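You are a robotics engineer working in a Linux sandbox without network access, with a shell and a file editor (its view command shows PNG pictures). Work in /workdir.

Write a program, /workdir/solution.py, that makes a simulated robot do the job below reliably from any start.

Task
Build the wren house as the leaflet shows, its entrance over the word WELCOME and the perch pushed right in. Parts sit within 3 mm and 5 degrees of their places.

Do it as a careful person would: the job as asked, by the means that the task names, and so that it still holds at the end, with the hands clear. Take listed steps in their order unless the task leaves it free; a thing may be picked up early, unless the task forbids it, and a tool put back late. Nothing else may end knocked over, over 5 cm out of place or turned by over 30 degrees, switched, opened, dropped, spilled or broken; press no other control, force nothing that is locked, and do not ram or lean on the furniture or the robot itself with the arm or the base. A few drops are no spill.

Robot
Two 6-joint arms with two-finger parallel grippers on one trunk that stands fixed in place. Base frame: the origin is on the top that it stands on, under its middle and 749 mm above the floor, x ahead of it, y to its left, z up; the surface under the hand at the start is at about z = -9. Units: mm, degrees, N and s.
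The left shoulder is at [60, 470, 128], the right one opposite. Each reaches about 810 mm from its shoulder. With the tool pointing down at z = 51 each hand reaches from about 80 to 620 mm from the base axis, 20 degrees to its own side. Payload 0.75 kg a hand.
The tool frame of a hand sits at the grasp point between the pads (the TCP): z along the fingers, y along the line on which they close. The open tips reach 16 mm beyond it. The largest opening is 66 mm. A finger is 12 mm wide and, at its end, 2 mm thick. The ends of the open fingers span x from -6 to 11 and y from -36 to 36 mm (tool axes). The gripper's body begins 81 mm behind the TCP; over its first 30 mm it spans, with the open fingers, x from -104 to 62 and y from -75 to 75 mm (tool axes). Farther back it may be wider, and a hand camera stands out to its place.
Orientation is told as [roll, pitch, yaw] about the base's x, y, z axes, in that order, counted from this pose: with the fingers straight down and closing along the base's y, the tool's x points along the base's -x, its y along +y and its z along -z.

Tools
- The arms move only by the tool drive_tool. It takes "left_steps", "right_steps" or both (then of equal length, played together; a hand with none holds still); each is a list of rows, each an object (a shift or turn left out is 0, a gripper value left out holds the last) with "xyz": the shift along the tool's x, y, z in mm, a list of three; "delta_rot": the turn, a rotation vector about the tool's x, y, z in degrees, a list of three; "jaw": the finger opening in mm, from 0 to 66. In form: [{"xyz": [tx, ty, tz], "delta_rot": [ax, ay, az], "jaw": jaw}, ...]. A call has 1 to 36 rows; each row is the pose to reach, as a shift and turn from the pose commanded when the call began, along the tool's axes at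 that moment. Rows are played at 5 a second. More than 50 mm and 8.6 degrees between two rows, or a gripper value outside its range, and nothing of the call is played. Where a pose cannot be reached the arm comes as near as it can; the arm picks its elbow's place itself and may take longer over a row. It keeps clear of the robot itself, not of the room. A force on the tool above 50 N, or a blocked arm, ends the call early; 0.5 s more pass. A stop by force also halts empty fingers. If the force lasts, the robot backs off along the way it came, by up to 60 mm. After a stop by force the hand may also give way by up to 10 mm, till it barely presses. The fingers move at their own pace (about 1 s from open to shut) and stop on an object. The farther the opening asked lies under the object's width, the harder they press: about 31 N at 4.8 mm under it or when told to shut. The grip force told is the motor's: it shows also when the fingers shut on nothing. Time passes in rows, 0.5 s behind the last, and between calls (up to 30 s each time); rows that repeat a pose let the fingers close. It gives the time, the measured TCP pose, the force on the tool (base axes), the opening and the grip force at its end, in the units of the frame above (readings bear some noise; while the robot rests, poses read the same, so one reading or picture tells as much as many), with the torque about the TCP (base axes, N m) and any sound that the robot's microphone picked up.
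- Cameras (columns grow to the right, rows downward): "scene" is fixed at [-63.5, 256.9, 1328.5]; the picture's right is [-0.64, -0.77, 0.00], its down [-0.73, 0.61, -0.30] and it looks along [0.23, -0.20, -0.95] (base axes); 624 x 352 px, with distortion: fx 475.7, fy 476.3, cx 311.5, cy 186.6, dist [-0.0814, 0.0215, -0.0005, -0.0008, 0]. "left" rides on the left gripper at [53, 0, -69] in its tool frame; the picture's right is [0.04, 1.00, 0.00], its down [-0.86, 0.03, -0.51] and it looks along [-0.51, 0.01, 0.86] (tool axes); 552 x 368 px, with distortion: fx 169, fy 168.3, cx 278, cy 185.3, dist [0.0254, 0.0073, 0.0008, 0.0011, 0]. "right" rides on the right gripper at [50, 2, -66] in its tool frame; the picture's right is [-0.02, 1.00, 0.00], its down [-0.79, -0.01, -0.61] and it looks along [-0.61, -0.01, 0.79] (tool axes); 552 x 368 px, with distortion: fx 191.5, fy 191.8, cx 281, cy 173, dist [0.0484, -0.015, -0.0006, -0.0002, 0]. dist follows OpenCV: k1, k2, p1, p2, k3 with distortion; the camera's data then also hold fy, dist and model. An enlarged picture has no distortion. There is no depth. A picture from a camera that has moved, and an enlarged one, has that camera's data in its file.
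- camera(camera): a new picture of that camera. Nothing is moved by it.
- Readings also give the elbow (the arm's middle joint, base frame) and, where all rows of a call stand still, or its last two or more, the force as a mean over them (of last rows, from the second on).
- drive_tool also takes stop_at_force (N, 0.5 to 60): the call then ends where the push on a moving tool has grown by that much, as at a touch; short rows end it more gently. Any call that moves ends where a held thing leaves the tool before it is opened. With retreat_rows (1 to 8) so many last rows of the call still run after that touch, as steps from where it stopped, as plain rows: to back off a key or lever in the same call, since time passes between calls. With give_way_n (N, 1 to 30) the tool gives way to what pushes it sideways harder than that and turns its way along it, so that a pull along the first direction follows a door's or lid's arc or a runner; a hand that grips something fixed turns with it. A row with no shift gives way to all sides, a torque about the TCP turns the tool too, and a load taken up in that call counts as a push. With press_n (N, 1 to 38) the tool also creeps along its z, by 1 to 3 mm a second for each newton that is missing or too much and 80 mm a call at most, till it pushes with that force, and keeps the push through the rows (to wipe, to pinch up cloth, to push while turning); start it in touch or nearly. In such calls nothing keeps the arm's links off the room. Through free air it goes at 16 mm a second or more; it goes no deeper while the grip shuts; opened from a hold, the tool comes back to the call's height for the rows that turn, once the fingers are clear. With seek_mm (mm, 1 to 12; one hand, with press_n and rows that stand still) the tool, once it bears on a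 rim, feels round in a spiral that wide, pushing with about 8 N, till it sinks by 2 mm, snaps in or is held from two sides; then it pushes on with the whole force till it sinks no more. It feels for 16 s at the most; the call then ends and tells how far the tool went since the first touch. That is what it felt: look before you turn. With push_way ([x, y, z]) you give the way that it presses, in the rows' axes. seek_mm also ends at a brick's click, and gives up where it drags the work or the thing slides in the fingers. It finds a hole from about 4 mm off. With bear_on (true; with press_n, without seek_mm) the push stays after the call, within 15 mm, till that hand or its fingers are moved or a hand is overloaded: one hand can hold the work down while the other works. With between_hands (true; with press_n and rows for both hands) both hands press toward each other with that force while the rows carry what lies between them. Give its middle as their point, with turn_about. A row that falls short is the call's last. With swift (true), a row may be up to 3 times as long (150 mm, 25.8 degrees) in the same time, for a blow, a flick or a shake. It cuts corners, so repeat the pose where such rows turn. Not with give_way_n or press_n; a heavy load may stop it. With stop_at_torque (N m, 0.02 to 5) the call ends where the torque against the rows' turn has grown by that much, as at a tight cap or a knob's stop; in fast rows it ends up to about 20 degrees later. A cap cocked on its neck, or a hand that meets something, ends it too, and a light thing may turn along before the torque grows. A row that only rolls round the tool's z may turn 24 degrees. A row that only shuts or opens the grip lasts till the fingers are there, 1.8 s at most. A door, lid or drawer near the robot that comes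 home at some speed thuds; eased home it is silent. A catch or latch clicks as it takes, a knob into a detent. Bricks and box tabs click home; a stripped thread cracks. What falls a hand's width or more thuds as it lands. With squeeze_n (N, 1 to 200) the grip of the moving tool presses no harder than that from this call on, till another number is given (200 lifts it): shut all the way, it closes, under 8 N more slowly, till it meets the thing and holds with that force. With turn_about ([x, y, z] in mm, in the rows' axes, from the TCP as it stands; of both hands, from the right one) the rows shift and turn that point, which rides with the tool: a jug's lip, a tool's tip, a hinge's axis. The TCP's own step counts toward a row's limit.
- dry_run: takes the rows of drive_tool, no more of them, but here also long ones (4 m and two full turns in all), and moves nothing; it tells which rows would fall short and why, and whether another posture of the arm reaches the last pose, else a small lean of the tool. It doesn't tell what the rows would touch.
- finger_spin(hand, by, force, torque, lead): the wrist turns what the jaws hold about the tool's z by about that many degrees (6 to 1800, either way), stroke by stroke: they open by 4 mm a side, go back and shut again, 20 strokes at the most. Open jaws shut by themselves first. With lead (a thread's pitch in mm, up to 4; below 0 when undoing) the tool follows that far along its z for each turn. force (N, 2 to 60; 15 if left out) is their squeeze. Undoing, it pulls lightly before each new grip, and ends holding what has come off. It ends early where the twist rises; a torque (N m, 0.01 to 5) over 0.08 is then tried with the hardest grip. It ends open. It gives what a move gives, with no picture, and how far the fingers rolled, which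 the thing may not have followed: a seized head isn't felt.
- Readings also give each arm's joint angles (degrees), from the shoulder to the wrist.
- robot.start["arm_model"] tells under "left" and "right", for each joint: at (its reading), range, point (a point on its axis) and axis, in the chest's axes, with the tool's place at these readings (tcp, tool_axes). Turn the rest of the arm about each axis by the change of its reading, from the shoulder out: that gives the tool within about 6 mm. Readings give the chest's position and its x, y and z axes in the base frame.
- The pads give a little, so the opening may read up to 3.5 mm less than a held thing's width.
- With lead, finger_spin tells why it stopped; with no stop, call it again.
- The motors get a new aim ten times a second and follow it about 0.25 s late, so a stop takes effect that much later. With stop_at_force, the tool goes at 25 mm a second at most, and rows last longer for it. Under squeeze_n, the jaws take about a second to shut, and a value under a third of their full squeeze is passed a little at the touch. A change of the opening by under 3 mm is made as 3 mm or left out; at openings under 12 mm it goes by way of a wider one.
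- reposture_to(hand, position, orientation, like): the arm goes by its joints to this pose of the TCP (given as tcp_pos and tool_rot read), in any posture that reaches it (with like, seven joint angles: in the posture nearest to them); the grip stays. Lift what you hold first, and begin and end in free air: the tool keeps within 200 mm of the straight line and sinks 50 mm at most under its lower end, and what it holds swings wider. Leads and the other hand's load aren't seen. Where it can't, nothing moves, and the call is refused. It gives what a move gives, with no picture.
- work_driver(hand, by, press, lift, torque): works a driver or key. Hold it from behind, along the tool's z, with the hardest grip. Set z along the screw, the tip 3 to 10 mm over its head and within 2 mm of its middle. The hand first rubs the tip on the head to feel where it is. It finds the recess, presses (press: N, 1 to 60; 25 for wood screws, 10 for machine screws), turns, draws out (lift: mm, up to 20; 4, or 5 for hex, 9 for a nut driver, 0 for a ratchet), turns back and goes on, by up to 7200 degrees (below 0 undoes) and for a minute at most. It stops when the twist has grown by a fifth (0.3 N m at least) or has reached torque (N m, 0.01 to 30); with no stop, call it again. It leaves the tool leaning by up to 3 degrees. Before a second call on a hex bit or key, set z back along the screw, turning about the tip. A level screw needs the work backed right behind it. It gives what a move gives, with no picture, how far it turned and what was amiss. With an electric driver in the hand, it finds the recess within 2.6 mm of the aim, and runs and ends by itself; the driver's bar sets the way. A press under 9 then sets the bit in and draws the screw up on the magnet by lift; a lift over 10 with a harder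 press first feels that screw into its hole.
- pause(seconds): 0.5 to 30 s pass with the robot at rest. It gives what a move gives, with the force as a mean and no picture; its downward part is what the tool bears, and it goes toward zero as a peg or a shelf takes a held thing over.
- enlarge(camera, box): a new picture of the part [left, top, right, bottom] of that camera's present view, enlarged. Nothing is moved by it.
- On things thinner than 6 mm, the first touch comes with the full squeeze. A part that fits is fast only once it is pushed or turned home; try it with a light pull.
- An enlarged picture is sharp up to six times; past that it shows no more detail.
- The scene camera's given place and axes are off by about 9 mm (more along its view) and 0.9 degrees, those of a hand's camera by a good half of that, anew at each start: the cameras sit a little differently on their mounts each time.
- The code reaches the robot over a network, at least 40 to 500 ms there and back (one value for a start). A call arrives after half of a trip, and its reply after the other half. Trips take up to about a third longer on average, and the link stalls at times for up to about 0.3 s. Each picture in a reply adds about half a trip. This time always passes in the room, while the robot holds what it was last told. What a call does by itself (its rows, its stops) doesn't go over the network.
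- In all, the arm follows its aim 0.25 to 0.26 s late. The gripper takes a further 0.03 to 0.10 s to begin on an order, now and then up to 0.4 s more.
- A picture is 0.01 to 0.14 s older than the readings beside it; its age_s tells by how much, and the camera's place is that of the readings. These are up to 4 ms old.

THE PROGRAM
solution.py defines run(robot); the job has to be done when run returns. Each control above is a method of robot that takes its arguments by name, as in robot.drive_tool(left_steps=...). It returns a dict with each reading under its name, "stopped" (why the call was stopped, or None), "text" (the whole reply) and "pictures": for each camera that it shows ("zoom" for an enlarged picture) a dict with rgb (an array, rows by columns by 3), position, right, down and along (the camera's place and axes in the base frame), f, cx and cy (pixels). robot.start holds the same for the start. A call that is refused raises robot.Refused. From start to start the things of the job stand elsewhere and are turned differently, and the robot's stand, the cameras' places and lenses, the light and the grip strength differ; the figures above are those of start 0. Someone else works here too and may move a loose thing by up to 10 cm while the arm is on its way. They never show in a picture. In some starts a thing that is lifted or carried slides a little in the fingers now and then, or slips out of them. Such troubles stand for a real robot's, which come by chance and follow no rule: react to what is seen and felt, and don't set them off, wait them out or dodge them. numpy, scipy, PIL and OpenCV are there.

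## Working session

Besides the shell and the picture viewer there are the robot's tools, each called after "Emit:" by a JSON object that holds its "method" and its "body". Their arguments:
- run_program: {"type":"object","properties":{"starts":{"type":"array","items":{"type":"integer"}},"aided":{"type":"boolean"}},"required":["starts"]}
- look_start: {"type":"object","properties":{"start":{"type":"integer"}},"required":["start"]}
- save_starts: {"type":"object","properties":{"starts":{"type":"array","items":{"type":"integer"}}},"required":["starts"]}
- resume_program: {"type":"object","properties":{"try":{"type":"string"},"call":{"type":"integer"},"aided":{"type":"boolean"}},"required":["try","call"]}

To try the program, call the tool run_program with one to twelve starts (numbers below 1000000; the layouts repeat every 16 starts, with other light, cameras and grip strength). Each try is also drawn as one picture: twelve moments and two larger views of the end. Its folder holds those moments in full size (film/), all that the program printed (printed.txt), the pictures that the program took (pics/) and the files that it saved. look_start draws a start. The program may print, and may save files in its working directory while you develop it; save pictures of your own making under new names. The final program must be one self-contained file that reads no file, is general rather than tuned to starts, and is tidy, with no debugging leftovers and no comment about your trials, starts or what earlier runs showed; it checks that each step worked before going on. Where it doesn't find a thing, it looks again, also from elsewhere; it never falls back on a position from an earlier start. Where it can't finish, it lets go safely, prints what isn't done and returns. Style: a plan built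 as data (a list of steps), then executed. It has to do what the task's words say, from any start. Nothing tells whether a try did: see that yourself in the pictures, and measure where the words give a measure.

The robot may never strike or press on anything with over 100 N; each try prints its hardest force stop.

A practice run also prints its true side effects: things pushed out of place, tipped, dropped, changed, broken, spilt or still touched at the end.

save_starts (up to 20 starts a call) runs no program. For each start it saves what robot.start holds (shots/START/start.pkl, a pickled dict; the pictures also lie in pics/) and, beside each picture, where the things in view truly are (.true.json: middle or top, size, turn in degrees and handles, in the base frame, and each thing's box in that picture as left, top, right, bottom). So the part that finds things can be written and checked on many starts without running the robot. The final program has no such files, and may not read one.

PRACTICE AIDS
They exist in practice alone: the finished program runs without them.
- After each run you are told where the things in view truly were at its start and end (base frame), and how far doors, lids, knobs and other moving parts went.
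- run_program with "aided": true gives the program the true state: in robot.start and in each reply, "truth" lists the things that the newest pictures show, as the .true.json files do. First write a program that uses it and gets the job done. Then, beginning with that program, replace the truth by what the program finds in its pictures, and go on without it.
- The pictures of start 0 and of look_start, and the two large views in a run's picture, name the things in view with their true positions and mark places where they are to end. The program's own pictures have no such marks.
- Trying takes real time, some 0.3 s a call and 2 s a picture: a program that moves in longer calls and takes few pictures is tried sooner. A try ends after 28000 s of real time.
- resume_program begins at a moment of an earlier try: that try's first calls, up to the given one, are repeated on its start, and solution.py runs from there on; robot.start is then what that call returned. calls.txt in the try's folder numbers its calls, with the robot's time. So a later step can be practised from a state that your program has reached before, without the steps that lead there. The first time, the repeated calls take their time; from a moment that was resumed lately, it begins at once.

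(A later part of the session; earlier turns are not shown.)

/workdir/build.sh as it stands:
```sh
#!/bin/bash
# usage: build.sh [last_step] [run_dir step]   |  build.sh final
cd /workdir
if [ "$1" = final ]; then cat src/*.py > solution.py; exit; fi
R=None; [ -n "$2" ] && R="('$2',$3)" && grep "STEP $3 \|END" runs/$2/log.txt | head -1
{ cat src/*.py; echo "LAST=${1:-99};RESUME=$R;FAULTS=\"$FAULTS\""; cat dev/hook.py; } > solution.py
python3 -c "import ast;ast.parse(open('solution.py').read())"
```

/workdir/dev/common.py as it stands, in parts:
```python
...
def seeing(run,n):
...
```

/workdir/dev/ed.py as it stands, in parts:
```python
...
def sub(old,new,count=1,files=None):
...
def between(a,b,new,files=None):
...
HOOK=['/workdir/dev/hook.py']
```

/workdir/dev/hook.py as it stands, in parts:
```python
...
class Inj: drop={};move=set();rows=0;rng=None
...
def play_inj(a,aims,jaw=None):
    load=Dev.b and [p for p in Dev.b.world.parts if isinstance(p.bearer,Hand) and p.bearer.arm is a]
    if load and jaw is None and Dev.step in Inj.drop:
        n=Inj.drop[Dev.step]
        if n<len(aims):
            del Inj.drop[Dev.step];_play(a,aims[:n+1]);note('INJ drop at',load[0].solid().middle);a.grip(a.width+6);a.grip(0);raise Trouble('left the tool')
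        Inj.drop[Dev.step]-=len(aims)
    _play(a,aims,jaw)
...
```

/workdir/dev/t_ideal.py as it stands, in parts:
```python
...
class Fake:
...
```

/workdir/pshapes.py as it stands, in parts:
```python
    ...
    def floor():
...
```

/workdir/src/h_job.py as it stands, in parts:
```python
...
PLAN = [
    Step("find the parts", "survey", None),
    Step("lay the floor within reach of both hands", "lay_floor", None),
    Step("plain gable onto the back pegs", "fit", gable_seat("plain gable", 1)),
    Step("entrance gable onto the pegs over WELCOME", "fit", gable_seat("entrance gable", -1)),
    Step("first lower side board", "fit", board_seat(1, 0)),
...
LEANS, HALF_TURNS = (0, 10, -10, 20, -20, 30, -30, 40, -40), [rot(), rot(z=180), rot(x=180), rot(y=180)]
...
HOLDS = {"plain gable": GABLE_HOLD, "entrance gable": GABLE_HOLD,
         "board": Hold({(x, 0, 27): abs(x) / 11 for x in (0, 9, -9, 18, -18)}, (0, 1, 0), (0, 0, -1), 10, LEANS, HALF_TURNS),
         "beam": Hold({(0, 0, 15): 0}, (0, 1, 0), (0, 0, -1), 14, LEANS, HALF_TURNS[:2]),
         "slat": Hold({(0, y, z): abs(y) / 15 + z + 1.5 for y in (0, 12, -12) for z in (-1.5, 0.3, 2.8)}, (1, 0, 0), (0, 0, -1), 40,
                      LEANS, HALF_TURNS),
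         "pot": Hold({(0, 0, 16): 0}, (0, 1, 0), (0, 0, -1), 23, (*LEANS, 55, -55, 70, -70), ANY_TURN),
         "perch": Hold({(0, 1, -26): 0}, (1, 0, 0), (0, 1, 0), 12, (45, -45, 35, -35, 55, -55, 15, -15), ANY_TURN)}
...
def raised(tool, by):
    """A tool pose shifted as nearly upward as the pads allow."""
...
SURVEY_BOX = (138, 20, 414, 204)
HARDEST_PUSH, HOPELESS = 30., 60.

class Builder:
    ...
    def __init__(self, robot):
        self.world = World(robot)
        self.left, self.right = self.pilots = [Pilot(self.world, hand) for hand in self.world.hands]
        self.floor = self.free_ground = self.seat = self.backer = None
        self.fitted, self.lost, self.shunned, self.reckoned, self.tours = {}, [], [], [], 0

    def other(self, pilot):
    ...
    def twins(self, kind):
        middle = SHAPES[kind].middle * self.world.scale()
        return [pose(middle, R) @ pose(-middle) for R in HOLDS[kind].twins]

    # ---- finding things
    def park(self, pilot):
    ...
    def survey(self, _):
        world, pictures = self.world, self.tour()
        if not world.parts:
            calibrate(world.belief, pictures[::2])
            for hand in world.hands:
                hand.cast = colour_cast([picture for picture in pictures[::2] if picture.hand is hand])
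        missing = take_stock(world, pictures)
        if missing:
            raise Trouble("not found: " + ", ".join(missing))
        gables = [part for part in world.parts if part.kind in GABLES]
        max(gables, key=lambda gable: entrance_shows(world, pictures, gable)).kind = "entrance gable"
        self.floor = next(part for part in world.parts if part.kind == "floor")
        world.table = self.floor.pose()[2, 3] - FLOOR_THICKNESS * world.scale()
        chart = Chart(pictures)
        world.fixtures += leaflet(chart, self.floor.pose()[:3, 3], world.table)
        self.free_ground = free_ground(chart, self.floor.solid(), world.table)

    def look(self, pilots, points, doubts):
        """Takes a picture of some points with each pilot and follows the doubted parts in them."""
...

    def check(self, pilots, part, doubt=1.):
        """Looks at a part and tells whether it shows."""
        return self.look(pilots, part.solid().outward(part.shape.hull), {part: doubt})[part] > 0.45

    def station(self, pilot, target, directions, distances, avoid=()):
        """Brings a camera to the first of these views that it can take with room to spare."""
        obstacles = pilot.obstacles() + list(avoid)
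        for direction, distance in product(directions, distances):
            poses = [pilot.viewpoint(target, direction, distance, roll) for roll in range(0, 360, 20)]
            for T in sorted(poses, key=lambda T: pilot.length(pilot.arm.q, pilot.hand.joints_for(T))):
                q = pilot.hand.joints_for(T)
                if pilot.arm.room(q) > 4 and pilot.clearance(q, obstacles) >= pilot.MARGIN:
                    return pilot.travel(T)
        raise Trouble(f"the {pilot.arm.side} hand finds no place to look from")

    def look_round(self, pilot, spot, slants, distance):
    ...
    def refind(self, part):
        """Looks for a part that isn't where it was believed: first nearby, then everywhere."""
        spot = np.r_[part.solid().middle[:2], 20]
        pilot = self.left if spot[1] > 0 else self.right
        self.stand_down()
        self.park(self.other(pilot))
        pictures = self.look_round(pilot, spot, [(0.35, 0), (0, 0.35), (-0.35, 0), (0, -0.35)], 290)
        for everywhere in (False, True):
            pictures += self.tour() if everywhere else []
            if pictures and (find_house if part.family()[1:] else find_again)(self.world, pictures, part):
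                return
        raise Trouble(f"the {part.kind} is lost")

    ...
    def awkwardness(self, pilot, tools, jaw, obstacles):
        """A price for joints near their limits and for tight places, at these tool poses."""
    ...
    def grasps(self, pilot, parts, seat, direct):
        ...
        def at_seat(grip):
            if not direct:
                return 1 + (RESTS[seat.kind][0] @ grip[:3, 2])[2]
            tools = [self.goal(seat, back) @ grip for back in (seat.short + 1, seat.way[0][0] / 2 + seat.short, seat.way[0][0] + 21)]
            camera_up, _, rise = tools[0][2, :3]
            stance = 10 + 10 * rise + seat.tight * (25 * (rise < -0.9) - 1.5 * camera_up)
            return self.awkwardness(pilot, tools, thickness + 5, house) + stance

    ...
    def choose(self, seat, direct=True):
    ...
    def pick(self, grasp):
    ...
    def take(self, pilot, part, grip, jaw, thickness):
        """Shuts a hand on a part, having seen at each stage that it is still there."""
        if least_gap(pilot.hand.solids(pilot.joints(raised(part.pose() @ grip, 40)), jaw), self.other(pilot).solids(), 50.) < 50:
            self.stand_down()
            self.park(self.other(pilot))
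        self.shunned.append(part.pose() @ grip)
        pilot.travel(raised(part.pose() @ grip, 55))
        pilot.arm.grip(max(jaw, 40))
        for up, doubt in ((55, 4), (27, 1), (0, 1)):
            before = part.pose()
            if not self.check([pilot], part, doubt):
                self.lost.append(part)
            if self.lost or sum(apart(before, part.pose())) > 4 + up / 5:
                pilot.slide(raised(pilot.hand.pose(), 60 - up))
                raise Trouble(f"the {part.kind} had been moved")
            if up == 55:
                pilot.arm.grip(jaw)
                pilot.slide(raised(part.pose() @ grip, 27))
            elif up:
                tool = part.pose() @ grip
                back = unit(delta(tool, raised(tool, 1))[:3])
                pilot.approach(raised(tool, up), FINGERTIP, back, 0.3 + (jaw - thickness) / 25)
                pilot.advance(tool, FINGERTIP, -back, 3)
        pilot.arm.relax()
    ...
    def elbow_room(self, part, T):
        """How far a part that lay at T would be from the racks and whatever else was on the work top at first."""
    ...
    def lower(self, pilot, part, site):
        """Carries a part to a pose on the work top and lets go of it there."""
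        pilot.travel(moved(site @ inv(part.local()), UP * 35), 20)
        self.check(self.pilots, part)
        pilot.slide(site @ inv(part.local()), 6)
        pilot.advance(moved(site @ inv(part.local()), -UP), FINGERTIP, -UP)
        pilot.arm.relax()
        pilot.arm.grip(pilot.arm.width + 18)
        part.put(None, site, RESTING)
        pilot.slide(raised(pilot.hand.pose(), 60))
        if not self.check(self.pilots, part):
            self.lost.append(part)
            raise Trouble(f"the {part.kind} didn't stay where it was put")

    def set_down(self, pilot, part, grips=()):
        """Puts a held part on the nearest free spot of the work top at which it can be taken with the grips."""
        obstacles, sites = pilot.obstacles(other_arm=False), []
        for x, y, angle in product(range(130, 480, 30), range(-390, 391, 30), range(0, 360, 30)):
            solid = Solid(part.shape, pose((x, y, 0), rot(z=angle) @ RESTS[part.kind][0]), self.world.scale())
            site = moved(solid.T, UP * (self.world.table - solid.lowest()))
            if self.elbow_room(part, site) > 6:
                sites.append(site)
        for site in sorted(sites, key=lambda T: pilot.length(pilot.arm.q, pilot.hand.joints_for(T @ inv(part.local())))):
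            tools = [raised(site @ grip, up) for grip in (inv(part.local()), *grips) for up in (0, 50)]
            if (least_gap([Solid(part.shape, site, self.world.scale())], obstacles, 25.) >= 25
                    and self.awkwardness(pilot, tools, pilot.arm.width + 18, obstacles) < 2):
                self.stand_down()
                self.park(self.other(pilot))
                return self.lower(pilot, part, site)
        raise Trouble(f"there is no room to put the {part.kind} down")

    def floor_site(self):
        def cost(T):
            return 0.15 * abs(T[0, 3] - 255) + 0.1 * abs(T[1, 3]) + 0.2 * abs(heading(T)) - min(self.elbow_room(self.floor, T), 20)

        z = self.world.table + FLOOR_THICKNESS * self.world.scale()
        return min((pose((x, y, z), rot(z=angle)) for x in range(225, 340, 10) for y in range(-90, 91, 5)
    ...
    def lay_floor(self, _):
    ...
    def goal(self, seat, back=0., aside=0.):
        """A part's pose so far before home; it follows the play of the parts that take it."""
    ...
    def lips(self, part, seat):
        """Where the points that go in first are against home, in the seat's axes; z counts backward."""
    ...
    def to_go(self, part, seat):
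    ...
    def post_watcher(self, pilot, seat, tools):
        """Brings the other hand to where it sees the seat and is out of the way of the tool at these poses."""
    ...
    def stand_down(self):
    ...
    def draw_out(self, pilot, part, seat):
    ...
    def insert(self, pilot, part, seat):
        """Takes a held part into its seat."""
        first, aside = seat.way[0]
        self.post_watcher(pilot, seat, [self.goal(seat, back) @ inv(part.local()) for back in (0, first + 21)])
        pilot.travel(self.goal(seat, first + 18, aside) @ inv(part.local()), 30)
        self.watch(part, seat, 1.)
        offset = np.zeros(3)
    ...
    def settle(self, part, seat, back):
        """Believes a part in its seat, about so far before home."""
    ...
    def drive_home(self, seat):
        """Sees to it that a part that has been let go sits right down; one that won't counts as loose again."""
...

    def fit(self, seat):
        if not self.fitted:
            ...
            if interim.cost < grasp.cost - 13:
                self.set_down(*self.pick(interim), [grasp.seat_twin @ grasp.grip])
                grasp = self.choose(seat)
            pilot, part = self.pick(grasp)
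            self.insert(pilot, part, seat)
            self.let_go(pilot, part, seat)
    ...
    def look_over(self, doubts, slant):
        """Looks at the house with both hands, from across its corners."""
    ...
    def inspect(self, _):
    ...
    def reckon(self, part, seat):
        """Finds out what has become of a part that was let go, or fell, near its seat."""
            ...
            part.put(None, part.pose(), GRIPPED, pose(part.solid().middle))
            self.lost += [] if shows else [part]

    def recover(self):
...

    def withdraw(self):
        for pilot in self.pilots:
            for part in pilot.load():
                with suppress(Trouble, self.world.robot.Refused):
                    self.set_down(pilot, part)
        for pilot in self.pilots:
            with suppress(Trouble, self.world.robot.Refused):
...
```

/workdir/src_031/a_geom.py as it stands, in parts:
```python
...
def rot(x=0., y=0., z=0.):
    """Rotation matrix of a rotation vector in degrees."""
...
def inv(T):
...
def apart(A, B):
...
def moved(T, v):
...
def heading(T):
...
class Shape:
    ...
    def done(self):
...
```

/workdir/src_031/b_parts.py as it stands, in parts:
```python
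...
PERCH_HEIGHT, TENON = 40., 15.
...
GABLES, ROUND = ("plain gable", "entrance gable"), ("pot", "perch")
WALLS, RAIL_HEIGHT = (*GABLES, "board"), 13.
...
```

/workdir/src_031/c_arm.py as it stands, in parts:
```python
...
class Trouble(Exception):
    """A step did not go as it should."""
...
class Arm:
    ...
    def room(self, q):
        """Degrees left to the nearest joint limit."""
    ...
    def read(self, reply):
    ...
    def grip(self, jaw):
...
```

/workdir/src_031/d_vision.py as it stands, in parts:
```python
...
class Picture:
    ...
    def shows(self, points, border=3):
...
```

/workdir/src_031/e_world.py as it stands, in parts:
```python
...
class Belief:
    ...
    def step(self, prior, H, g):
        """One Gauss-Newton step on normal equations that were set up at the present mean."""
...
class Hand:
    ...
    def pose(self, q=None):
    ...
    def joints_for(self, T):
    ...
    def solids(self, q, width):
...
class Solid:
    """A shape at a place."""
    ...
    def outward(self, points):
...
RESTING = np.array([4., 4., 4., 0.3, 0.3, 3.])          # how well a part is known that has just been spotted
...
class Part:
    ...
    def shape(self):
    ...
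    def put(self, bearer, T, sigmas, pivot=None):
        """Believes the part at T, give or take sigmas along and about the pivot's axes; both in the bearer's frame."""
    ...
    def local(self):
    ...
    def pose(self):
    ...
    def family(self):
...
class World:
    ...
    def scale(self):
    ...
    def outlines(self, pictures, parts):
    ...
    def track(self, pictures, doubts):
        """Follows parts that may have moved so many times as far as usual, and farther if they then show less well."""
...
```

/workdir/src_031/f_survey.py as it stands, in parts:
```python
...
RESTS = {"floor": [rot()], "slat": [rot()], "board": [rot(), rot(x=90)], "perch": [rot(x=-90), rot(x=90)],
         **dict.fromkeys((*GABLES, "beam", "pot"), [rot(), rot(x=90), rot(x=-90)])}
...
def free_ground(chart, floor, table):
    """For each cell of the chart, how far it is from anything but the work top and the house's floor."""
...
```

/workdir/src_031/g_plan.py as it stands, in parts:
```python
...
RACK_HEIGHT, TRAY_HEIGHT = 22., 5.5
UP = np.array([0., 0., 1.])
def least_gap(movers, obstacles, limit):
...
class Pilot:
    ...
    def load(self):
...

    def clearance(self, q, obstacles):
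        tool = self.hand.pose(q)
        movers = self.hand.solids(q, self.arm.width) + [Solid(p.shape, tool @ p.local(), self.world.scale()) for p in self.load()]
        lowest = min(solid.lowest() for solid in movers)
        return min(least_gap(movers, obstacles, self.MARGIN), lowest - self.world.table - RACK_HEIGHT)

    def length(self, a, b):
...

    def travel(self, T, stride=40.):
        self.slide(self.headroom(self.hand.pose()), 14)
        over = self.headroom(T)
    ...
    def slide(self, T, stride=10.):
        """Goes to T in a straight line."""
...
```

```bash
cd /workdir/dev && cat > e1.py <<'E'
from ed import *
between('''    def set_down(self, pilot, part, grips=()):''','''    def floor_site(self):''','''    def sites(self, part):
        """Poses to put a part down at, with their prices: where its like lay at first, and free spots of the work top."""
        if part.kind not in WALLS:
            yield from ((0, T) for other, T in self.origins.items() if other.kind == part.kind)
        for x, y, angle in product(range(130, 480, 30), range(-390, 391, 30), range(0, 360, 30)):
            solid = Solid(part.shape, pose((x, y, 0), rot(z=angle) @ RESTS[part.kind][0]), self.world.scale())
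            site = moved(solid.T, UP * (self.world.table - solid.lowest()))
            if self.elbow_room(part, site) > 6:
                yield 2 + abs(x - 280) / 50, site

    def set_down(self, pilot, part):
        """Puts a held part where it can be taken again."""
        obstacles, options, best = pilot.obstacles(other_arm=False), [], (HOPELESS, None)
        for (price, site), twin in product(self.sites(part), self.twins(part.kind)):
            tool = site @ twin @ inv(part.local())
            if tool[2, 2] < -0.5 and abs(tool[2, 1]) < 0.27:
                options.append((price + pilot.length(pilot.arm.q, pilot.hand.joints_for(tool)) / 200, site @ twin, tool))
        for price, site, tool in sorted(options, key=lambda option: option[0]):
            gap = least_gap([Solid(part.shape, site, self.world.scale())], obstacles, 25.) if price < best[0] else 0
            if gap > 6:
                price += (25 - gap) / 5 + self.awkwardness(pilot, [tool, raised(tool, 50)], pilot.arm.width + 12, obstacles)
                best = min(best, (price, site), key=lambda option: option[0])
        if best[1] is None:
            raise Trouble(f"there is no room to put the {part.kind} down")
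        self.stand_down()
        self.park(self.other(pilot))
        self.lower(pilot, part, best[1])

''')
sub("pilot.arm.grip(pilot.arm.width + 18)","pilot.arm.grip(pilot.arm.width + 12)")
sub("self.set_down(*self.pick(interim), [grasp.seat_twin @ grasp.grip])","self.set_down(*self.pick(interim))")
sub("""                return 1 + (RESTS[seat.kind][0] @ grip[:3, 2])[2]
""","""                return 60 * (1 + (RESTS[seat.kind][0] @ grip[:3, 2])[2]) ** 2
""")
sub("""        self.fitted, self.lost, self.shunned, self.reckoned, self.tours = {}, [], [], [], 0
""","""        self.origins, self.fitted, self.lost, self.shunned, self.reckoned, self.tours = {}, {}, [], [], [], 0
""")
sub("""        self.free_ground = free_ground(chart, self.floor.solid(), world.table)
""","""        self.free_ground = free_ground(chart, self.floor.solid(), world.table)
        self.origins = {part: part.pose() for part in world.parts}
""")
sub("""        return [pose(middle, R) @ pose(-middle) for R in HOLDS[kind].twins]
""","""        return [pose(middle, R) @ pose(-middle) for R in (HOLDS[kind].twins if kind in HOLDS else [rot()])]
""")
between('''        spot = np.r_[part.solid().middle[:2], 20]
''','''        pictures = self.look_round(''','''        spot = np.r_[part.solid().middle[:2], 20]
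        self.stand_down()
        for pilot in self.pilots:
            pilot.rise(self.world.table + HOUSE_HEIGHT)
        pilot = min(self.pilots, key=lambda pilot: (len(pilot.load()), -spot[1] * pilot.arm.sign))
        self.park(self.other(pilot))
''')
sub('''    def clearance(self, q, obstacles):
        tool = self.hand.pose(q)
        movers = self.hand.solids(q, self.arm.width) + [Solid(p.shape, tool @ p.local(), self.world.scale()) for p in self.load()]
        lowest = min(solid.lowest() for solid in movers)
        return min(least_gap(movers, obstacles, self.MARGIN), lowest - self.world.table - RACK_HEIGHT)
''','''    def movers(self, q):
        """The hand, the forearm and the load at these joint angles."""
        tool = self.hand.pose(q)
        return self.hand.solids(q, self.arm.width) + [Solid(p.shape, tool @ p.local(), self.world.scale()) for p in self.load()]

    def clearance(self, q, obstacles):
        movers = self.movers(q)
        return min(least_gap(movers, obstacles, self.MARGIN), min(map(Solid.lowest, movers)) - self.world.table - RACK_HEIGHT)
''')
sub('''    def travel(self, T, stride=40.):
''','''    def rise(self, height):
        """Goes straight up, as far as the arm can, till the hand and its load are over a height."""
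        ups = np.arange(height - min(map(Solid.lowest, self.movers(self.arm.q))), 0, -15)
        for T in (moved(self.hand.pose(), UP * up) for up in ups):
            q = self.hand.joints_for(T)
            if self.arm.room(q) > 0 and self.clearance(q, self.obstacles()) > 5:
                return self.slide(T, 20)

    def travel(self, T, stride=40.):
''')
sub('''        self.post_watcher(pilot, seat, [self.goal(seat, back) @ inv(part.local()) for back in (0, first + 21)])
''','''        self.post_watcher(pilot, seat, [self.goal(seat, back) @ inv(part.local()) for back in (0, first + 21)])
        self.make_sure([self.other(pilot)], self.floor, 1, 12)
''')
between('''    def check(self, pilots, part, doubt=1.):''','''    def station(self''','''    def check(self, pilots, part, doubt=1.):
        """Looks at a part, with all that it bears, and tells whether it shows."""
        points = np.vstack([member.solid().outward(member.shape.hull) for member in part.family()])
        return self.look(pilots, points, {part: doubt})[part] > 0.45

    def make_sure(self, pilots, part, doubt, tolerance):
        """Sees that a part on the work top is still about where it is believed."""
        before = part.pose()
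        if not self.check(pilots, part, doubt):
            self.lost.append(part)
        if self.lost or sum(apart(before, part.pose())) > tolerance:
            raise Trouble(f"the {part.kind} isn't where it was")

''')
between('''            before = part.pose()
            if not self.check([pilot], part, doubt):''','''            if up == 55:''','''            self.make_sure([pilot], part, doubt, 4 + up / 5)
''')
sub('''        if not self.check(self.pilots, part):
            self.lost.append(part)
            raise Trouble(f"the {part.kind} didn't stay where it was put")
''','''        self.make_sure(self.pilots, part, 1, 40)
''')
sub("HARDEST_PUSH, HOPELESS = 30., 60.","HOUSE_HEIGHT, HARDEST_PUSH, HOPELESS = 215., 30., 60.")
E
python3 e1.py; grep -n "def recover" -A32 ../src/h_job.py; grep -n "TENON" ../src/b_parts.py | head -2
```

```text
664:    def recover(self):
665-        """Frees the hands, and finds again what has left the fingers or its place."""
666-        seat, doubtful = self.seat, self.fitted.get(self.seat)
667-        for pilot in self.pilots:
668-            for part in pilot.load():
669-                pilot.arm.grip(0)
670-                if pilot.arm.width > 2.5:
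671-                    if seat:
672-                        self.draw_out(pilot, part, seat)
673-                    self.set_down(pilot, part)
674-                    continue
675-                if seat and abs(self.lips(part, seat)[:, :2]).max() < 25:
676-                    self.settle(part, seat, 4)
677-                    doubtful = self.fitted[seat] = part
678-                else:
679-                    part.put(None, moved(part.pose(), UP * (self.world.table - part.solid().lowest())), RESTING)
680-                    self.lost.append(part)
681-                pilot.slide(raised(pilot.hand.pose(), 40))
682-                pilot.arm.grip(40)
683-        if doubtful:
684-            self.reckon(doubtful, seat)
685-        while self.lost:
686-            self.refind(self.lost[-1])
687-            self.lost.pop()
688-
689-    def carry_out(self, step):
690-        """Does a step, trying again after trouble; tells what stood in the way if it can't be done."""
691-        for _ in range(10):
692-            try:
693-                self.recover()
694-                return getattr(self, step.action)(step.seat)
695-            except (Trouble, self.world.robot.Refused) as trouble:
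696-                obstacle = str(trouble)
10:PERCH_HEIGHT, TENON = 40., 15.
72:    shape.add_lathe(pose(), [(5, -42), (6, -41), (6, 0), (4, 0), (4, TENON - 1.5), (3, TENON)], YELLOW)
```

```bash
cd /workdir/dev && cat > e1.py <<'E'
from ed import *
between('''    def recover(self):''','''    def withdraw(self):''','''    def give_up_hold(self, pilot, part, seat):
        """Opens a hand whose part has slipped out, or has gone far enough into its seat to stay there."""
        if seat and abs(self.lips(part, seat)[:, :2]).max() < 25:
            self.settle(part, seat, 4)
            self.fitted[seat] = part
        else:
            part.put(None, moved(part.pose(), UP * (self.world.table - part.solid().lowest())), RESTING)
            self.lost.append(part)
        pilot.arm.grip(pilot.arm.width + 7)
        pilot.slide(moved(pilot.hand.pose(), -40 * pilot.hand.pose()[:3, 2]))

    def recover(self, afresh):
        """Finds again what has left the fingers or its place. A held part is put down if the step is to begin afresh."""
        seat = self.seat
        for pilot in self.pilots:
            for part in pilot.load():
                pilot.arm.grip(0)
                if pilot.arm.width < 2.5 or seat and seat.tight and np.linalg.norm(self.lips(part, seat)) < TENON - 1.5:
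                    self.give_up_hold(pilot, part, seat)
                elif seat:
                    self.draw_out(pilot, part, seat)
        if seat in self.fitted and not self.lost:
            self.reckon(self.fitted[seat], seat)
        while self.lost:
            self.refind(self.lost[-1])
            self.lost.pop()
        if afresh or not seat:
            self.empty_hands()

    def empty_hands(self):
        for pilot in self.pilots:
            for part in pilot.load():
                self.set_down(pilot, part)

    def carry_out(self, step):
        """Does a step, trying again after trouble; tells what stood in the way if it can't be done."""
        for tries in range(10):
            try:
                self.recover(afresh=tries % 2 == 0)
                return getattr(self, step.action)(step.seat)
            except (Trouble, self.world.robot.Refused) as trouble:
                obstacle = str(trouble)
        return obstacle

''')
sub('''        for pilot in self.pilots:
            for part in pilot.load():
                with suppress(Trouble, self.world.robot.Refused):
                    self.set_down(pilot, part)
''','''        with suppress(Trouble, self.world.robot.Refused):
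            self.empty_hands()
''')
between('''    def fit(self, seat):''','''            self.insert(pilot, part, seat)''','''    def fetch(self, seat):
        """The hand that holds the part for a seat, and the part. One that lies awkwardly is first put somewhere better."""
        for pilot in self.pilots:
            if pilot.load():
                return pilot, pilot.load()[0]
        if not self.fitted:
            self.seat = None
            self.lay_floor(None)
        self.seat, grasp = seat, self.choose(seat)
        interim = self.choose(seat, False) if grasp.cost > 18 else grasp
        if interim.cost < grasp.cost - 13:
            self.set_down(*self.pick(interim))
            grasp = self.choose(seat)
        return self.pick(grasp)

    def fit(self, seat):
        if seat not in self.fitted:
            pilot, part = self.fetch(seat)
''')
sub("(*LEANS, 55, -55, 70, -70)","(*LEANS, 55, -55, 70, -70, 85, -85)")
sub("""        pilot.arm.grip(pilot.arm.width + 12)
""","""        pilot.arm.grip(pilot.arm.width + SPARE)
""")
sub("pilot.arm.width + 12, obstacles)","pilot.arm.width + SPARE, obstacles)")
sub("HOUSE_HEIGHT, HARDEST_PUSH, HOPELESS = 215., 30., 60.","""HOUSE_HEIGHT = 215.     # with room to spare
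SPARE = 16.             # by how much the fingers open to leave a part
HARDEST_PUSH = 30.
HOPELESS = 60.          # the price from which on a pose isn't tried""")
sub("a.grip(a.width+6);a.grip(0);raise","a.grip(a.width+6);a.grip(0);Inj.last=a.width;raise",files=HOOK)
E
python3 e1.py; cat > t20.py <<'E'
from t_ideal import *
for run in('031_start33','031_start40','030_start35'):
  for k in (2,4,8,11,13,14):
    try: b=load(f'{run}/state{k}.pkl')
    except FileNotFoundError: continue
    w=b.world;b0=load(f'{run}/state1.pkl');b.origins={p:q.pose() for p in w.parts for q in b0.world.parts if q.slots[0]==p.slots[0]}
    r=Fake(b);w.robot=r
    for a in r.arms.values(): a.robot=r
    b.look=lambda *a:defaultdict(lambda:1.)
    seat=PLAN[k].seat;r.thick=HOLDS[seat.kind].thickness*w.scale()-1
    p,part=b.fetch(seat);o=part.pose()
    b.post_watcher(p, seat, [b.goal(seat, back) @ inv(part.local()) for back in (0, seat.way[0][0] + 21)])
    p.travel(b.goal(seat,seat.way[0][0]+18)@inv(part.local()))
    t=time.time();b.set_down(p,part);t=time.time()-t
    print(run,part.kind,o[:3,3],'->',part.pose()[:3,3],heading(part.pose()).round(),f'{t:.1f}s',b.choose(seat).cost)
E
python3 t20.py
```

```text
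031_start33 plain gable [454.3  280.57  47.94] -> [280.   120.    -5.59] 180.0 0.7s 1.0000704739216992
031_start33 board [256.25 344.35  47.57] -> [370.     0.    -5.59] -90.0 1.1s 6.368335443006503
031_start33 beam [ 242.59 -228.19   46.69] -> [ 243.1  -225.53    2.28] 90.0 0.9s 2.3595567351693756
031_start33 slat [ 419.68 -289.78   53.77] -> [ 413.05 -229.05    9.4 ] -86.0 0.9s 5.066838881163112
031_start40 plain gable [440.9  275.97  42.06] -> [370.  120.  -10.3] 180.0 0.7s 1.000060856446174
031_start40 board [319.47 203.46  41.34] -> [370.  120.  -10.3] 180.0 1.3s 5.130918685382648
031_start40 beam [ 253.86 -254.02   35.19] -> [ 252.68 -253.13   -9.59] 95.0 0.9s 2.1791755824983055
031_start40 slat [ 447.57 -167.8    52.1 ] -> [ 476.12 -301.75    7.95] -92.0 0.9s 5.8495569112683565
031_start40 pot [ 342.42 -194.18   43.7 ] -> [ 346.27 -193.02   -1.15] -120.0 2.5s 2.5777808170913663
031_start40 perch [ 306.97 -355.06   49.3 ] -> [ 310.1  -351.7     4.89] 84.0 1.1s 4.31890336696858
030_start35 plain gable [405.89 282.92  45.33] -> [370.    60.    -7.58] -90.0 0.8s 1.3662195840356453
030_start35 board [206.7  203.9   45.32] -> [370.     0.    -7.58] -90.0 1.1s 7.037126519741423
030_start35 beam [ 226.57 -221.58   44.74] -> [ 226.96 -219.44    0.15] 86.0 1.0s 2.787572690312465
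030_start35 slat [ 398.95 -259.33   51.71] -> [ 394.73 -197.53    7.57] -86.0 0.9s 5.88296296701433
030_start35 pot [ 283.05 -248.62   44.29] -> [ 283.84 -247.71   -0.36] -120.0 2.4s 3.2651538559224105
030_start35 perch [ 259.84 -327.77   51.38] -> [ 260.39 -326.52    6.5 ] 92.0 1.0s 4.906383846776658
```

```bash
cd /workdir/dev && cat > e1.py <<'E'
from ed import *
between('''        if seat in self.fitted and not self.lost:''','''        if afresh or not seat:''','''        while self.lost:
            self.refind(self.lost[-1])
            self.lost.pop()
        if seat in self.fitted:
            self.reckon(self.fitted[seat], seat)
''')
sub('''            self.lost += [] if shows else [part]
''','''            if not shows:
                self.lost.append(part)
                raise Trouble(f"the {part.kind} fell")
''')
E
python3 e1.py; cat > t20.py <<'E'
from common import *
for d in sorted(glob.glob('/workdir/runs/029*')+glob.glob('/workdir/runs/030*')):
    L=open(d+'/log.txt').read()
    if 'STEP 15' not in L: continue
    ns=[int(l.split()[2]) for l in L.split('STEP 15')[1].splitlines() if ' see ' in l];rows=[]
    for n in ns[:2]:
        b,pics,a,k,seat=seeing(os.path.basename(d),n)
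        sh=b.world.track(pics,*a,**k)
        os_=b.world.outlines(pics,b.world.parts)
        rows.append([(sh[p],sum(len(o) for o in os_ if o.part is p)) for p in b.fitted.values()])
    print(os.path.basename(d)[4:],' '.join('%s %.2f/%d'%(p.kind[:2],*max(r[i] for r in rows)) for i,p in enumerate(b.fitted.values())))
E
python3 t20.py
```

```text
start10 pl 0.87/98 en 0.91/147 bo 0.00/24 bo 0.83/30 bo 0.41/29 bo 0.00/0 be 0.89/122 sl 0.80/209 sl 0.93/216 sl 0.86/191 sl 0.88/200 po 0.86/70 pe 0.74/29
start12 pl 0.90/129 en 0.88/152 bo 0.80/15 bo 0.83/31 bo 0.37/17 bo 0.45/27 be 0.88/147 sl 0.83/211 sl 0.89/215 sl 0.85/204 sl 0.86/208 po 0.80/98 pe 0.79/24
start13 pl 0.92/119 en 0.90/148 bo 0.84/29 bo 0.79/32 bo 0.42/32 bo 0.00/0 be 0.87/137 sl 0.95/229 sl 0.95/234 sl 0.90/222 sl 0.89/215 po 0.80/76 pe 0.85/29
start15 pl 0.78/97 en 0.88/148 bo 0.85/32 bo 0.87/26 bo 0.40/25 bo 0.35/6 be 0.88/121 sl 0.89/203 sl 0.90/200 sl 0.85/186 sl 0.89/202 po 0.77/70 pe 0.79/25
start18 pl 0.88/107 en 0.89/160 bo 0.84/25 bo 0.83/31 bo 0.00/0 bo 0.00/0 be 0.90/128 sl 0.92/202 sl 0.90/211 sl 0.81/204 sl 0.89/195 po 0.82/43 pe 0.81/21
start20 pl 0.85/118 en 0.88/150 bo 0.83/63 bo 0.89/55 bo 0.36/0 bo 0.38/14 be 0.89/166 sl 0.92/237 sl 0.94/247 sl 0.91/240 sl 0.89/237 po 0.88/123 pe 0.86/30
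start7 pl 0.88/119 en 0.90/162 bo 0.80/27 bo 0.79/28 bo 0.00/0 bo 0.35/0 be 0.92/144 sl 0.94/200 sl 0.94/223 sl 0.92/207 sl 0.90/186 po 0.82/81 pe 0.84/26
start30 pl 0.87/127 en 0.89/144 bo 0.80/28 bo 0.83/31 bo 0.32/11 bo 0.00/0 be 0.87/127 sl 0.94/211 sl 0.92/186 sl 0.89/177 sl 0.88/197 po 0.88/68 pe 0.81/27
start32 pl 0.93/128 en 0.91/141 bo 0.79/55 bo 0.78/28 bo 0.33/14 bo 0.00/0 be 0.91/107 sl 0.87/206 sl 0.92/199 sl 0.89/180 sl 0.89/189 po 0.73/63 pe 0.82/23
start33 pl 0.90/126 en 0.87/131 bo 0.89/36 bo 0.83/31 bo 0.00/0 bo 0.00/16 be 0.93/112 sl 0.92/237 sl 0.95/219 sl 0.91/194 sl 0.92/206 po 0.83/80 pe 0.73/34
start35 pl 0.89/120 en 0.87/141 bo 0.00/0 bo 0.83/29 bo 0.42/27 bo 0.00/0 be 0.90/131 sl 0.91/218 sl 0.89/196 sl 0.86/189 sl 0.87/204 po 0.84/72 pe 0.76/20
start57 pl 0.92/121 en 0.93/155 bo 0.82/37 bo 0.00/0 bo 0.32/14 bo 0.00/0 be 0.87/127 sl 0.92/223 sl 0.92/210 sl 0.90/198 sl 0.90/219 po 0.85/81 pe 0.84/32
start59 pl 0.87/122 en 0.85/132 bo 0.83/40 bo 0.80/28 bo 0.37/13 bo 0.47/0 be 0.88/105 sl 0.88/200 sl 0.85/193 sl 0.84/173 sl 0.81/186 po 0.77/62 pe 0.79/24
start61 pl 0.90/114 en 0.87/135 bo 0.00/0 bo 0.80/28 bo 0.00/0 bo 0.00/0 be 0.93/119 sl 0.92/224 sl 0.91/188 sl 0.85/184 sl 0.85/205 po 0.80/70 pe 0.79/24
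```

```bash
cd /workdir/dev && cat > e1.py <<'E'
from ed import *
between('''    def inspect(self, _):''','''            middle = pose(part.shape.middle)''','''    def inspect(self, _):
        for step in PLAN:
            if step.seat and step.seat not in self.fitted:
                self.fit(step.seat)
        views = [self.look_over({self.floor: 3}, slant) for slant in (0.7, -0.7)]
        for seat, part in self.fitted.items():
            if part.kind != "board" and max(shown[part] for shown in views) < 0.5:
                self.seat = None if part.kind in GABLES else seat
                raise Trouble(f"the {part.kind} doesn't show in its place")
            if self.to_go(part, seat) > 2 and part.kind not in WALLS:
                self.drive_home(seat)
''')
E
python3 e1.py; cd ..;  FAULTS="Inj.drop={int(r.integers(9,13)):r.integers(5,30),13:r.integers(5,30),14:r.integers(5,45)};Inj.move={int(r.choice([-3,-4,-8,-9,-11,-13,-14]))}" ./build.sh; cd dev; python3 t_ideal.py 2 030_start35 030_start59
```

```text
l1 l2 l7 l7 l1 l1 r3 r9 r11 r5 r10 r3 r5 poke:l1z[ 0.  -0.8 -0.6] calls 400
l1 l3 l6 l6 l1 l2 r2 r7 r8 r7 r10 r3 r5 poke:l1z[ 0.  -0.8 -0.6] calls 395
```

Emit:
{"method": "run_program", "body": {"starts": [37,38,40,32,33,35], "aided": true}}

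```text
start 37: the program ran to its end; ended at 2749 s after 1735 calls; force stops 0; side effects: none; picture: runs/032_start37/film.png
truly, at the start (base frame, mm): wren house floor middle [383.0, -80.0, 7.0], turned -110.0 degrees; entrance gable middle [432.0, 215.0, 57.0], turned 85.0 degrees; plain gable middle [493.0, 210.0, 57.0], turned -95.0 degrees; side board middle [371.0, 281.0, 18.0], turned 85.0 degrees; side board middle [398.0, 233.0, 18.0], turned -95.0 degrees; side board middle [314.0, 285.0, 18.0], turned -95.0 degrees; side board middle [156.0, 174.0, 10.0], turned 15.0 degrees; roof slat middle [413.0, -222.0, 11.0], turned 93.0 degrees; roof slat middle [415.0, -285.0, 11.0], turned 85.0 degrees; roof slat middle [406.0, -343.0, 11.0], turned 90.0 degrees; roof slat middle [433.0, -412.0, 11.0], turned 84.0 degrees; ridge beam middle [245.0, -281.0, 19.0], turned 77.0 degrees; chimney pot middle [300.0, -254.0, 16.0], turned 8.0 degrees; perch middle [259.0, -400.0, 5.0], turned 85.0 degrees; wall rack middle [399.0, 218.0, 1.0], turned -95.0 degrees; roof rack middle [360.0, -321.0, -1.0], turned -95.0 degrees
truly, at the end (base frame, mm): wren house floor middle [245.0, 1.0, 7.0], turned -3.0 degrees; entrance gable middle [242.0, -38.0, 67.0], turned -4.0 degrees; plain gable middle [249.0, 68.0, 67.0], turned 177.0 degrees; side board middle [297.0, 13.0, 27.0], turned 87.0 degrees; roof slat middle [186.0, 19.0, 93.0], turned 177.0 degrees; roof slat middle [273.0, 13.0, 116.0], turned 177.0 degrees; roof slat middle [218.0, 17.0, 116.0], turned -3.0 degrees; roof slat middle [305.0, 11.0, 93.0], turned -3.0 degrees; ridge beam middle [246.0, 15.0, 130.0], turned 86.0 degrees; chimney pot middle [246.0, 15.0, 155.0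], turned -170.0 degrees; perch middle [240.0, -64.0, 47.0], turned -5.0 degrees; roof rack middle [359.0, -327.0, -1.0], turned -95.0 degrees; wall rack middle [399.0, 218.0, 1.0], turned -95.0 degrees
FAILED step 14 the perch is lost

start 38: the program ran to its end; ended at 1300 s after 1009 calls; force stops 0; side effects: none; picture: runs/032_start38/film.png
truly, at the start (base frame, mm): wren house floor middle [395.0, 16.0, 12.0], turned -169.0 degrees; entrance gable middle [458.0, 302.0, 66.0], turned 91.0 degrees; plain gable middle [393.0, 301.0, 66.0], turned 90.0 degrees; side board middle [344.0, 316.0, 24.0], turned -88.0 degrees; side board middle [324.0, 237.0, 24.0], turned 90.0 degrees; side board middle [263.0, 364.0, 24.0], turned -90.0 degrees; side board middle [264.0, 236.0, 24.0], turned -90.0 degrees; roof slat middle [430.0, -155.0, 17.0], turned 93.0 degrees; roof slat middle [430.0, -215.0, 17.0], turned 90.0 degrees; roof slat middle [422.0, -287.0, 17.0], turned 77.0 degrees; roof slat middle [430.0, -351.0, 17.0], turned 73.0 degrees; ridge beam middle [254.0, -209.0, 25.0], turned 98.0 degrees; chimney pot middle [288.0, -142.0, 22.0], turned -49.0 degrees; perch middle [274.0, -328.0, 10.0], turned -93.0 degrees; wall rack middle [358.0, 301.0, 6.0], turned -90.0 degrees; roof rack middle [366.0, -244.0, 4.0], turned -90.0 degrees
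truly, at the end (base frame, mm): wren house floor middle [251.0, 15.0, 12.0], turned -2.0 degrees; entrance gable middle [249.0, -25.0, 76.0], turned -2.0 degrees; plain gable middle [254.0, 86.0, 76.0], turned 178.0 degrees; side board middle [306.0, 28.0, 34.0], turned -92.0 degrees; side board middle [197.0, 32.0, 75.0], turned 88.0 degrees; side board middle [198.0, 32.0, 34.0], turned 88.0 degrees; roof slat middle [222.0, 31.0, 128.0], turned -2.0 degrees; roof slat middle [281.0, 29.0, 128.0], turned 178.0 degrees; roof slat middle [189.0, 33.0, 104.0], turned -2.0 degrees; roof slat middle [314.0, 28.0, 104.0], turned -2.0 degrees; ridge beam middle [252.0, 30.0, 143.0], turned -92.0 degrees; chimney pot middle [252.0, 30.0, 170.0], turned -68.0 degrees; perch middle [248.0, -47.0, 55.0], turned -2.0 degrees; wall rack middle [358.0, 301.0, 6.0], turned -90.0 degrees; roof rack middle [366.0, -243.0, 4.0], turned -90.0 degrees

start 40: the program ran to its end; ended at 1340 s after 1023 calls; force stops 0; side effects: none; picture: runs/032_start40/film.png
truly, at the start (base frame, mm): wren house floor middle [437.0, -15.0, 8.0], turned 176.0 degrees; entrance gable middle [384.0, 269.0, 59.0], turned 95.0 degrees; plain gable middle [446.0, 275.0, 59.0], turned -85.0 degrees; side board middle [313.0, 324.0, 19.0], turned 95.0 degrees; side board middle [324.0, 203.0, 19.0], turned 95.0 degrees; side board middle [256.0, 319.0, 19.0], turned -85.0 degrees; side board middle [267.0, 198.0, 19.0], turned -85.0 degrees; roof slat middle [454.0, -168.0, 14.0], turned 98.0 degrees; roof slat middle [469.0, -222.0, 14.0], turned 101.0 degrees; roof slat middle [478.0, -302.0, 14.0], turned 88.0 degrees; roof slat middle [474.0, -383.0, 14.0], turned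 -76.0 degrees; ridge beam middle [255.0, -252.0, 13.0], turned 95.0 degrees; chimney pot middle [349.0, -193.0, 18.0], turned 50.0 degrees; perch middle [325.0, -353.0, 7.0], turned 83.0 degrees; wall rack middle [351.0, 266.0, 2.0], turned -85.0 degrees; roof rack middle [408.0, -271.0, 1.0], turned -83.0 degrees
truly, at the end (base frame, mm): wren house floor middle [260.0, 4.0, 8.0], turned -1.0 degrees; entrance gable middle [259.0, -35.0, 68.0], turned -1.0 degrees; plain gable middle [260.0, 71.0, 68.0], turned 179.0 degrees; side board middle [311.0, 18.0, 29.0], turned -91.0 degrees; side board middle [209.0, 19.0, 29.0], turned 90.0 degrees; side board middle [208.0, 19.0, 67.0], turned 89.0 degrees; roof slat middle [232.0, 18.0, 117.0], turned 180.0 degrees; roof slat middle [287.0, 18.0, 117.0], turned 180.0 degrees; roof slat middle [319.0, 18.0, 95.0], turned 180.0 degrees; roof slat middle [200.0, 19.0, 95.0], turned 180.0 degrees; ridge beam middle [259.0, 18.0, 131.0], turned 90.0 degrees; chimney pot middle [259.0, 19.0, 157.0], turned 98.0 degrees; perch middle [259.0, -55.0, 48.0], turned -1.0 degrees; wall rack middle [351.0, 266.0, 2.0], turned -85.0 degrees; roof rack middle [408.0, -271.0, 1.0], turned -83.0 degrees

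start 32: the program ran to its end; ended at 1113 s after 858 calls; force stops 0; side effects: none; picture: runs/032_start32/film.png
truly, at the start (base frame, mm): wren house floor middle [366.0, -27.0, 7.0], turned -92.0 degrees; entrance gable middle [422.0, 275.0, 60.0], turned 87.0 degrees; plain gable middle [458.0, 271.0, 60.0], turned -96.0 degrees; side board middle [355.0, 342.0, 19.0], turned 87.0 degrees; side board middle [349.0, 215.0, 19.0], turned 87.0 degrees; side board middle [296.0, 345.0, 19.0], turned -93.0 degrees; side board middle [289.0, 218.0, 19.0], turned -93.0 degrees; roof slat middle [423.0, -151.0, 11.0], turned 72.0 degrees; roof slat middle [428.0, -234.0, 11.0], turned 87.0 degrees; roof slat middle [425.0, -298.0, 11.0], turned 87.0 degrees; roof slat middle [418.0, -384.0, 11.0], turned 69.0 degrees; ridge beam middle [245.0, -222.0, 20.0], turned 87.0 degrees; chimney pot middle [301.0, -219.0, 17.0], turned -41.0 degrees; perch middle [266.0, -325.0, 5.0], turned 104.0 degrees; wall rack middle [387.0, 277.0, 1.0], turned -93.0 degrees; roof rack middle [365.0, -263.0, -1.0], turned -93.0 degrees
truly, at the end (base frame, mm): wren house floor middle [221.0, -21.0, 7.0], turned -6.0 degrees; entrance gable middle [217.0, -62.0, 70.0], turned -6.0 degrees; plain gable middle [229.0, 49.0, 70.0], turned 174.0 degrees; side board middle [169.0, -1.0, 29.0], turned 84.0 degrees; roof slat middle [194.0, -3.0, 122.0], turned 174.0 degrees; roof slat middle [161.0, 0.0, 98.0], turned 174.0 degrees; roof slat middle [252.0, -9.0, 122.0], turned -6.0 degrees; roof slat middle [286.0, -13.0, 98.0], turned 174.0 degrees; ridge beam middle [223.0, -7.0, 137.0], turned 84.0 degrees; chimney pot middle [59.0, 38.0, 2.0], turned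 -169.0 degrees; perch middle [266.0, -325.0, 5.0], turned 104.0 degrees; wall rack middle [387.0, 277.0, 1.0], turned -93.0 degrees; roof rack middle [365.0, -263.0, -1.0], turned -93.0 degrees
FAILED step 13 no hand can get at the pot

start 33: the program ran to its end; ended at 2218 s after 1496 calls; force stops 0; side effects: none; picture: runs/032_start33/film.png
truly, at the start (base frame, mm): wren house floor middle [368.0, -30.0, 12.0], turned -87.0 degrees; entrance gable middle [388.0, 279.0, 66.0], turned 90.0 degrees; plain gable middle [454.0, 280.0, 66.0], turned -90.0 degrees; side board middle [341.0, 259.0, 24.0], turned -83.0 degrees; side board middle [317.0, 214.0, 24.0], turned 90.0 degrees; side board middle [256.0, 344.0, 24.0], turned -90.0 degrees; side board middle [256.0, 214.0, 24.0], turned -90.0 degrees; roof slat middle [421.0, -142.0, 15.0], turned 93.0 degrees; roof slat middle [412.0, -231.0, 15.0], turned 94.0 degrees; roof slat middle [416.0, -296.0, 15.0], turned 93.0 degrees; roof slat middle [413.0, -361.0, 15.0], turned 88.0 degrees; ridge beam middle [241.0, -227.0, 24.0], turned 90.0 degrees; chimney pot middle [282.0, -265.0, 21.0], turned 73.0 degrees; perch middle [278.0, -328.0, 9.0], turned 100.0 degrees; roof rack middle [360.0, -261.0, 3.0], turned -90.0 degrees; wall rack middle [352.0, 279.0, 6.0], turned -90.0 degrees
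truly, at the end (base frame, mm): wren house floor middle [255.0, 0.0, 12.0], turned 0.0 degrees; entrance gable middle [255.0, -42.0, 76.0], turned 0.0 degrees; plain gable middle [256.0, 72.0, 76.0], turned 179.0 degrees; side board middle [310.0, 15.0, 34.0], turned 90.0 degrees; roof slat middle [319.0, 14.0, 105.0], turned 180.0 degrees; roof slat middle [192.0, 16.0, 105.0], turned 180.0 degrees; roof slat middle [289.0, 15.0, 134.0], turned -180.0 degrees; roof slat middle [226.0, 15.0, 129.0], turned 180.0 degrees; ridge beam middle [256.0, 14.0, 144.0], turned -90.0 degrees; chimney pot middle [256.0, 14.0, 171.0], turned 139.0 degrees; perch middle [253.0, -77.0, 53.0], turned -2.0 degrees; wall rack middle [352.0, 279.0, 6.0], turned -90.0 degrees; roof rack middle [360.0, -261.0, 3.0], turned -90.0 degrees
FAILED step 14 the perch isn't where it was

start 35: the program ran to its end; ended at 3395 s after 2119 calls; force stops 0; side effects: none; picture: runs/032_start35/film.png
truly, at the start (base frame, mm): wren house floor middle [308.0, 5.0, 7.0], turned -87.0 degrees; entrance gable middle [341.0, 277.0, 63.0], turned 93.0 degrees; plain gable middle [409.0, 281.0, 63.0], turned -87.0 degrees; side board middle [264.0, 340.0, 19.0], turned 93.0 degrees; side board middle [343.0, 183.0, 19.0], turned 10.0 degrees; side board middle [202.0, 336.0, 19.0], turned -87.0 degrees; side board middle [209.0, 203.0, 19.0], turned -87.0 degrees; roof slat middle [392.0, -138.0, 10.0], turned 93.0 degrees; roof slat middle [396.0, -200.0, 10.0], turned 94.0 degrees; roof slat middle [399.0, -262.0, 10.0], turned 94.0 degrees; roof slat middle [403.0, -324.0, 10.0], turned 91.0 degrees; ridge beam middle [227.0, -221.0, 20.0], turned 86.0 degrees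; chimney pot middle [284.0, -250.0, 17.0], turned -125.0 degrees; perch middle [274.0, -328.0, 4.0], turned 92.0 degrees; roof rack middle [338.0, -235.0, -2.0], turned -86.0 degrees; wall rack middle [305.0, 275.0, 1.0], turned -87.0 degrees
truly, at the end (base frame, mm): wren house floor middle [284.0, 55.0, 7.0], turned 4.0 degrees; entrance gable middle [288.0, 13.0, 73.0], turned 4.0 degrees; plain gable middle [278.0, 129.0, 73.0], turned -176.0 degrees; roof slat middle [217.0, 66.0, 103.0], turned -175.0 degrees; roof slat middle [252.0, 69.0, 127.0], turned 5.0 degrees; roof slat middle [313.0, 74.0, 127.0], turned -175.0 degrees; roof slat middle [348.0, 76.0, 103.0], turned 5.0 degrees; ridge beam middle [283.0, 71.0, 143.0], turned 95.0 degrees; chimney pot middle [282.0, 71.0, 171.0], turned -160.0 degrees; perch middle [283.0, -20.0, 50.0], turned -11.0 degrees; wall rack middle [305.0, 287.0, 1.0], turned -86.0 degrees; roof rack middle [338.0, -235.0, -2.0], turned -86.0 degrees
FAILED step 14 the perch is lost
```

```bash
cd /workdir && ./s.sh 032 | sed 's/\[DID refind[^]]*\]*/[RF]/g; s/\[SOUND heard: thud\]/[thud]/g; s/\[left the tool\]//g; s/the perch/p/g; s/hand finds no place to look from/noview/g' | cut -c1-1100
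```

```text
32: |1w|3w|7w|8X|11[INJ move floor [224.6 -21.9 6.2] believed [215.4 26.3 6.2]][INJ drop at [ 428.8 -298.9 51.4]][RF]w[the floor isn't where it was][DID set_down]|13[INJ drop at [223.7 -5.7 193.2]][thud]w[the pot fell][the right noview][RF][no hand can get at the pot][the left noview][RF][no hand can get at the pot][the left noview][RF][no hand can get at the pot][the left noview][RF][no hand can get at the pot][the left noview][RF][no hand can get at the pot][the left noview][RF][no hand can get at the pot][the left noview][RF][no hand can get at the pot][the left noview][RF][no hand can get at the pot]
33: |0[not found: plain gable]|1w|4[INJ move floor [255.4 -0.7 13.6] believed [290.4 1.9 13.6]]w[the floor isn't where it was]w|5w|7w|8X|9u|11[INJ drop at [348.5 -97.1 172.1]][thud][RF]|13[INJ drop at [ 290. -246.4 90.5]][RF]|14[INJ drop at [256.4 -75.2 54.2]]w[p fell][RF]w[p isn't where it was][RF]w[p isn't where it was][RF]ww[p isn't where it was][p is lost][RF]w[p isn't where it was][RF]w[p isn't where it was][p is lost][RF]w[p isn't where it was]
35: |1w|3w|4T|6X|9[INJ move floor [252.1 14.3 10.2] believed [303.8 96.2 10.2]][DID set_down][no hand can get at the slat][RF][DID set_down][no hand can get at the slat][RF][DID set_down][no hand can get at the slat][RF][DID set_down][no hand can get at the slat][RF][DID set_down][no hand can get at the slat][RF][DID set_down][no hand can get at the slat][RF][DID set_down][no hand can get at the slat][RF][DID set_down]w[the floor isn't where it was][RF][DID set_down]|10[INJ drop at [ 393.5 -196. 45.1]][RF]|13[INJ drop at [ 283.3 -247.8 59.9]][RF]|14[INJ drop at [252.8 -62.4 51.5]]w[DID reckon]wwwTwwTwwT[p won't go home][DID reckon]wwTwwTwwT[p won't go home][DID reckon]wwTwwTwT[p won't go home][DID reckon]wwTwwwTwwwT[p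 won't go home]w[p fell][the right noview][p is lost][the right noview][p is lost][the right noview][a place is out of the right hand's reach][p is lost][the right noview][p is lost]
37: |1w|4w|5wX|7X|8uX|9[INJ move floor [243.1 1.4 7.8] believed [275.3 12.6 7.8]][INJ drop at [ 411.5 -220. 54.3]][RF]w[the floor isn't where it was][DID set_down]|13[INJ drop at [ 309.2 -212.7 93.3]][RF]|14w[INJ drop at [239.5 -61.6 45.9]]w[p fell][p is lost][a place is out of the left hand's reach][p is lost]
38: |3ww|6ww|8[INJ move floor [250.9 -2.3 15.3] believed [245.2 88.7 15.3]]w[the floor isn't where it was][RF]|12w[INJ drop at [ 419.1 -179.1 113.9]][RF]|13[INJ drop at [253.1 16.1 176.4]]w|14[the fingers missed p][RF]w[INJ drop at [249.1 -60.5 56.1]][DID reckon]wwwTwT|15 OFF boa1.4/0.5 per1.6/0.4
40: |6Xw|7w|11[INJ drop at [ 451.7 -167. 55.5]][RF]|12X|13[INJ move floor [256.5 1.6 7.5] believed [263.3 46.3 7.5]]w[the floor isn't where it was][INJ drop at [ 346.1 -191.3 103.4]][RF][RF]|14[INJ drop at [255.4 -66. 46.5]][DID reckon]wT|15 OFF sla1.4/0.4
```

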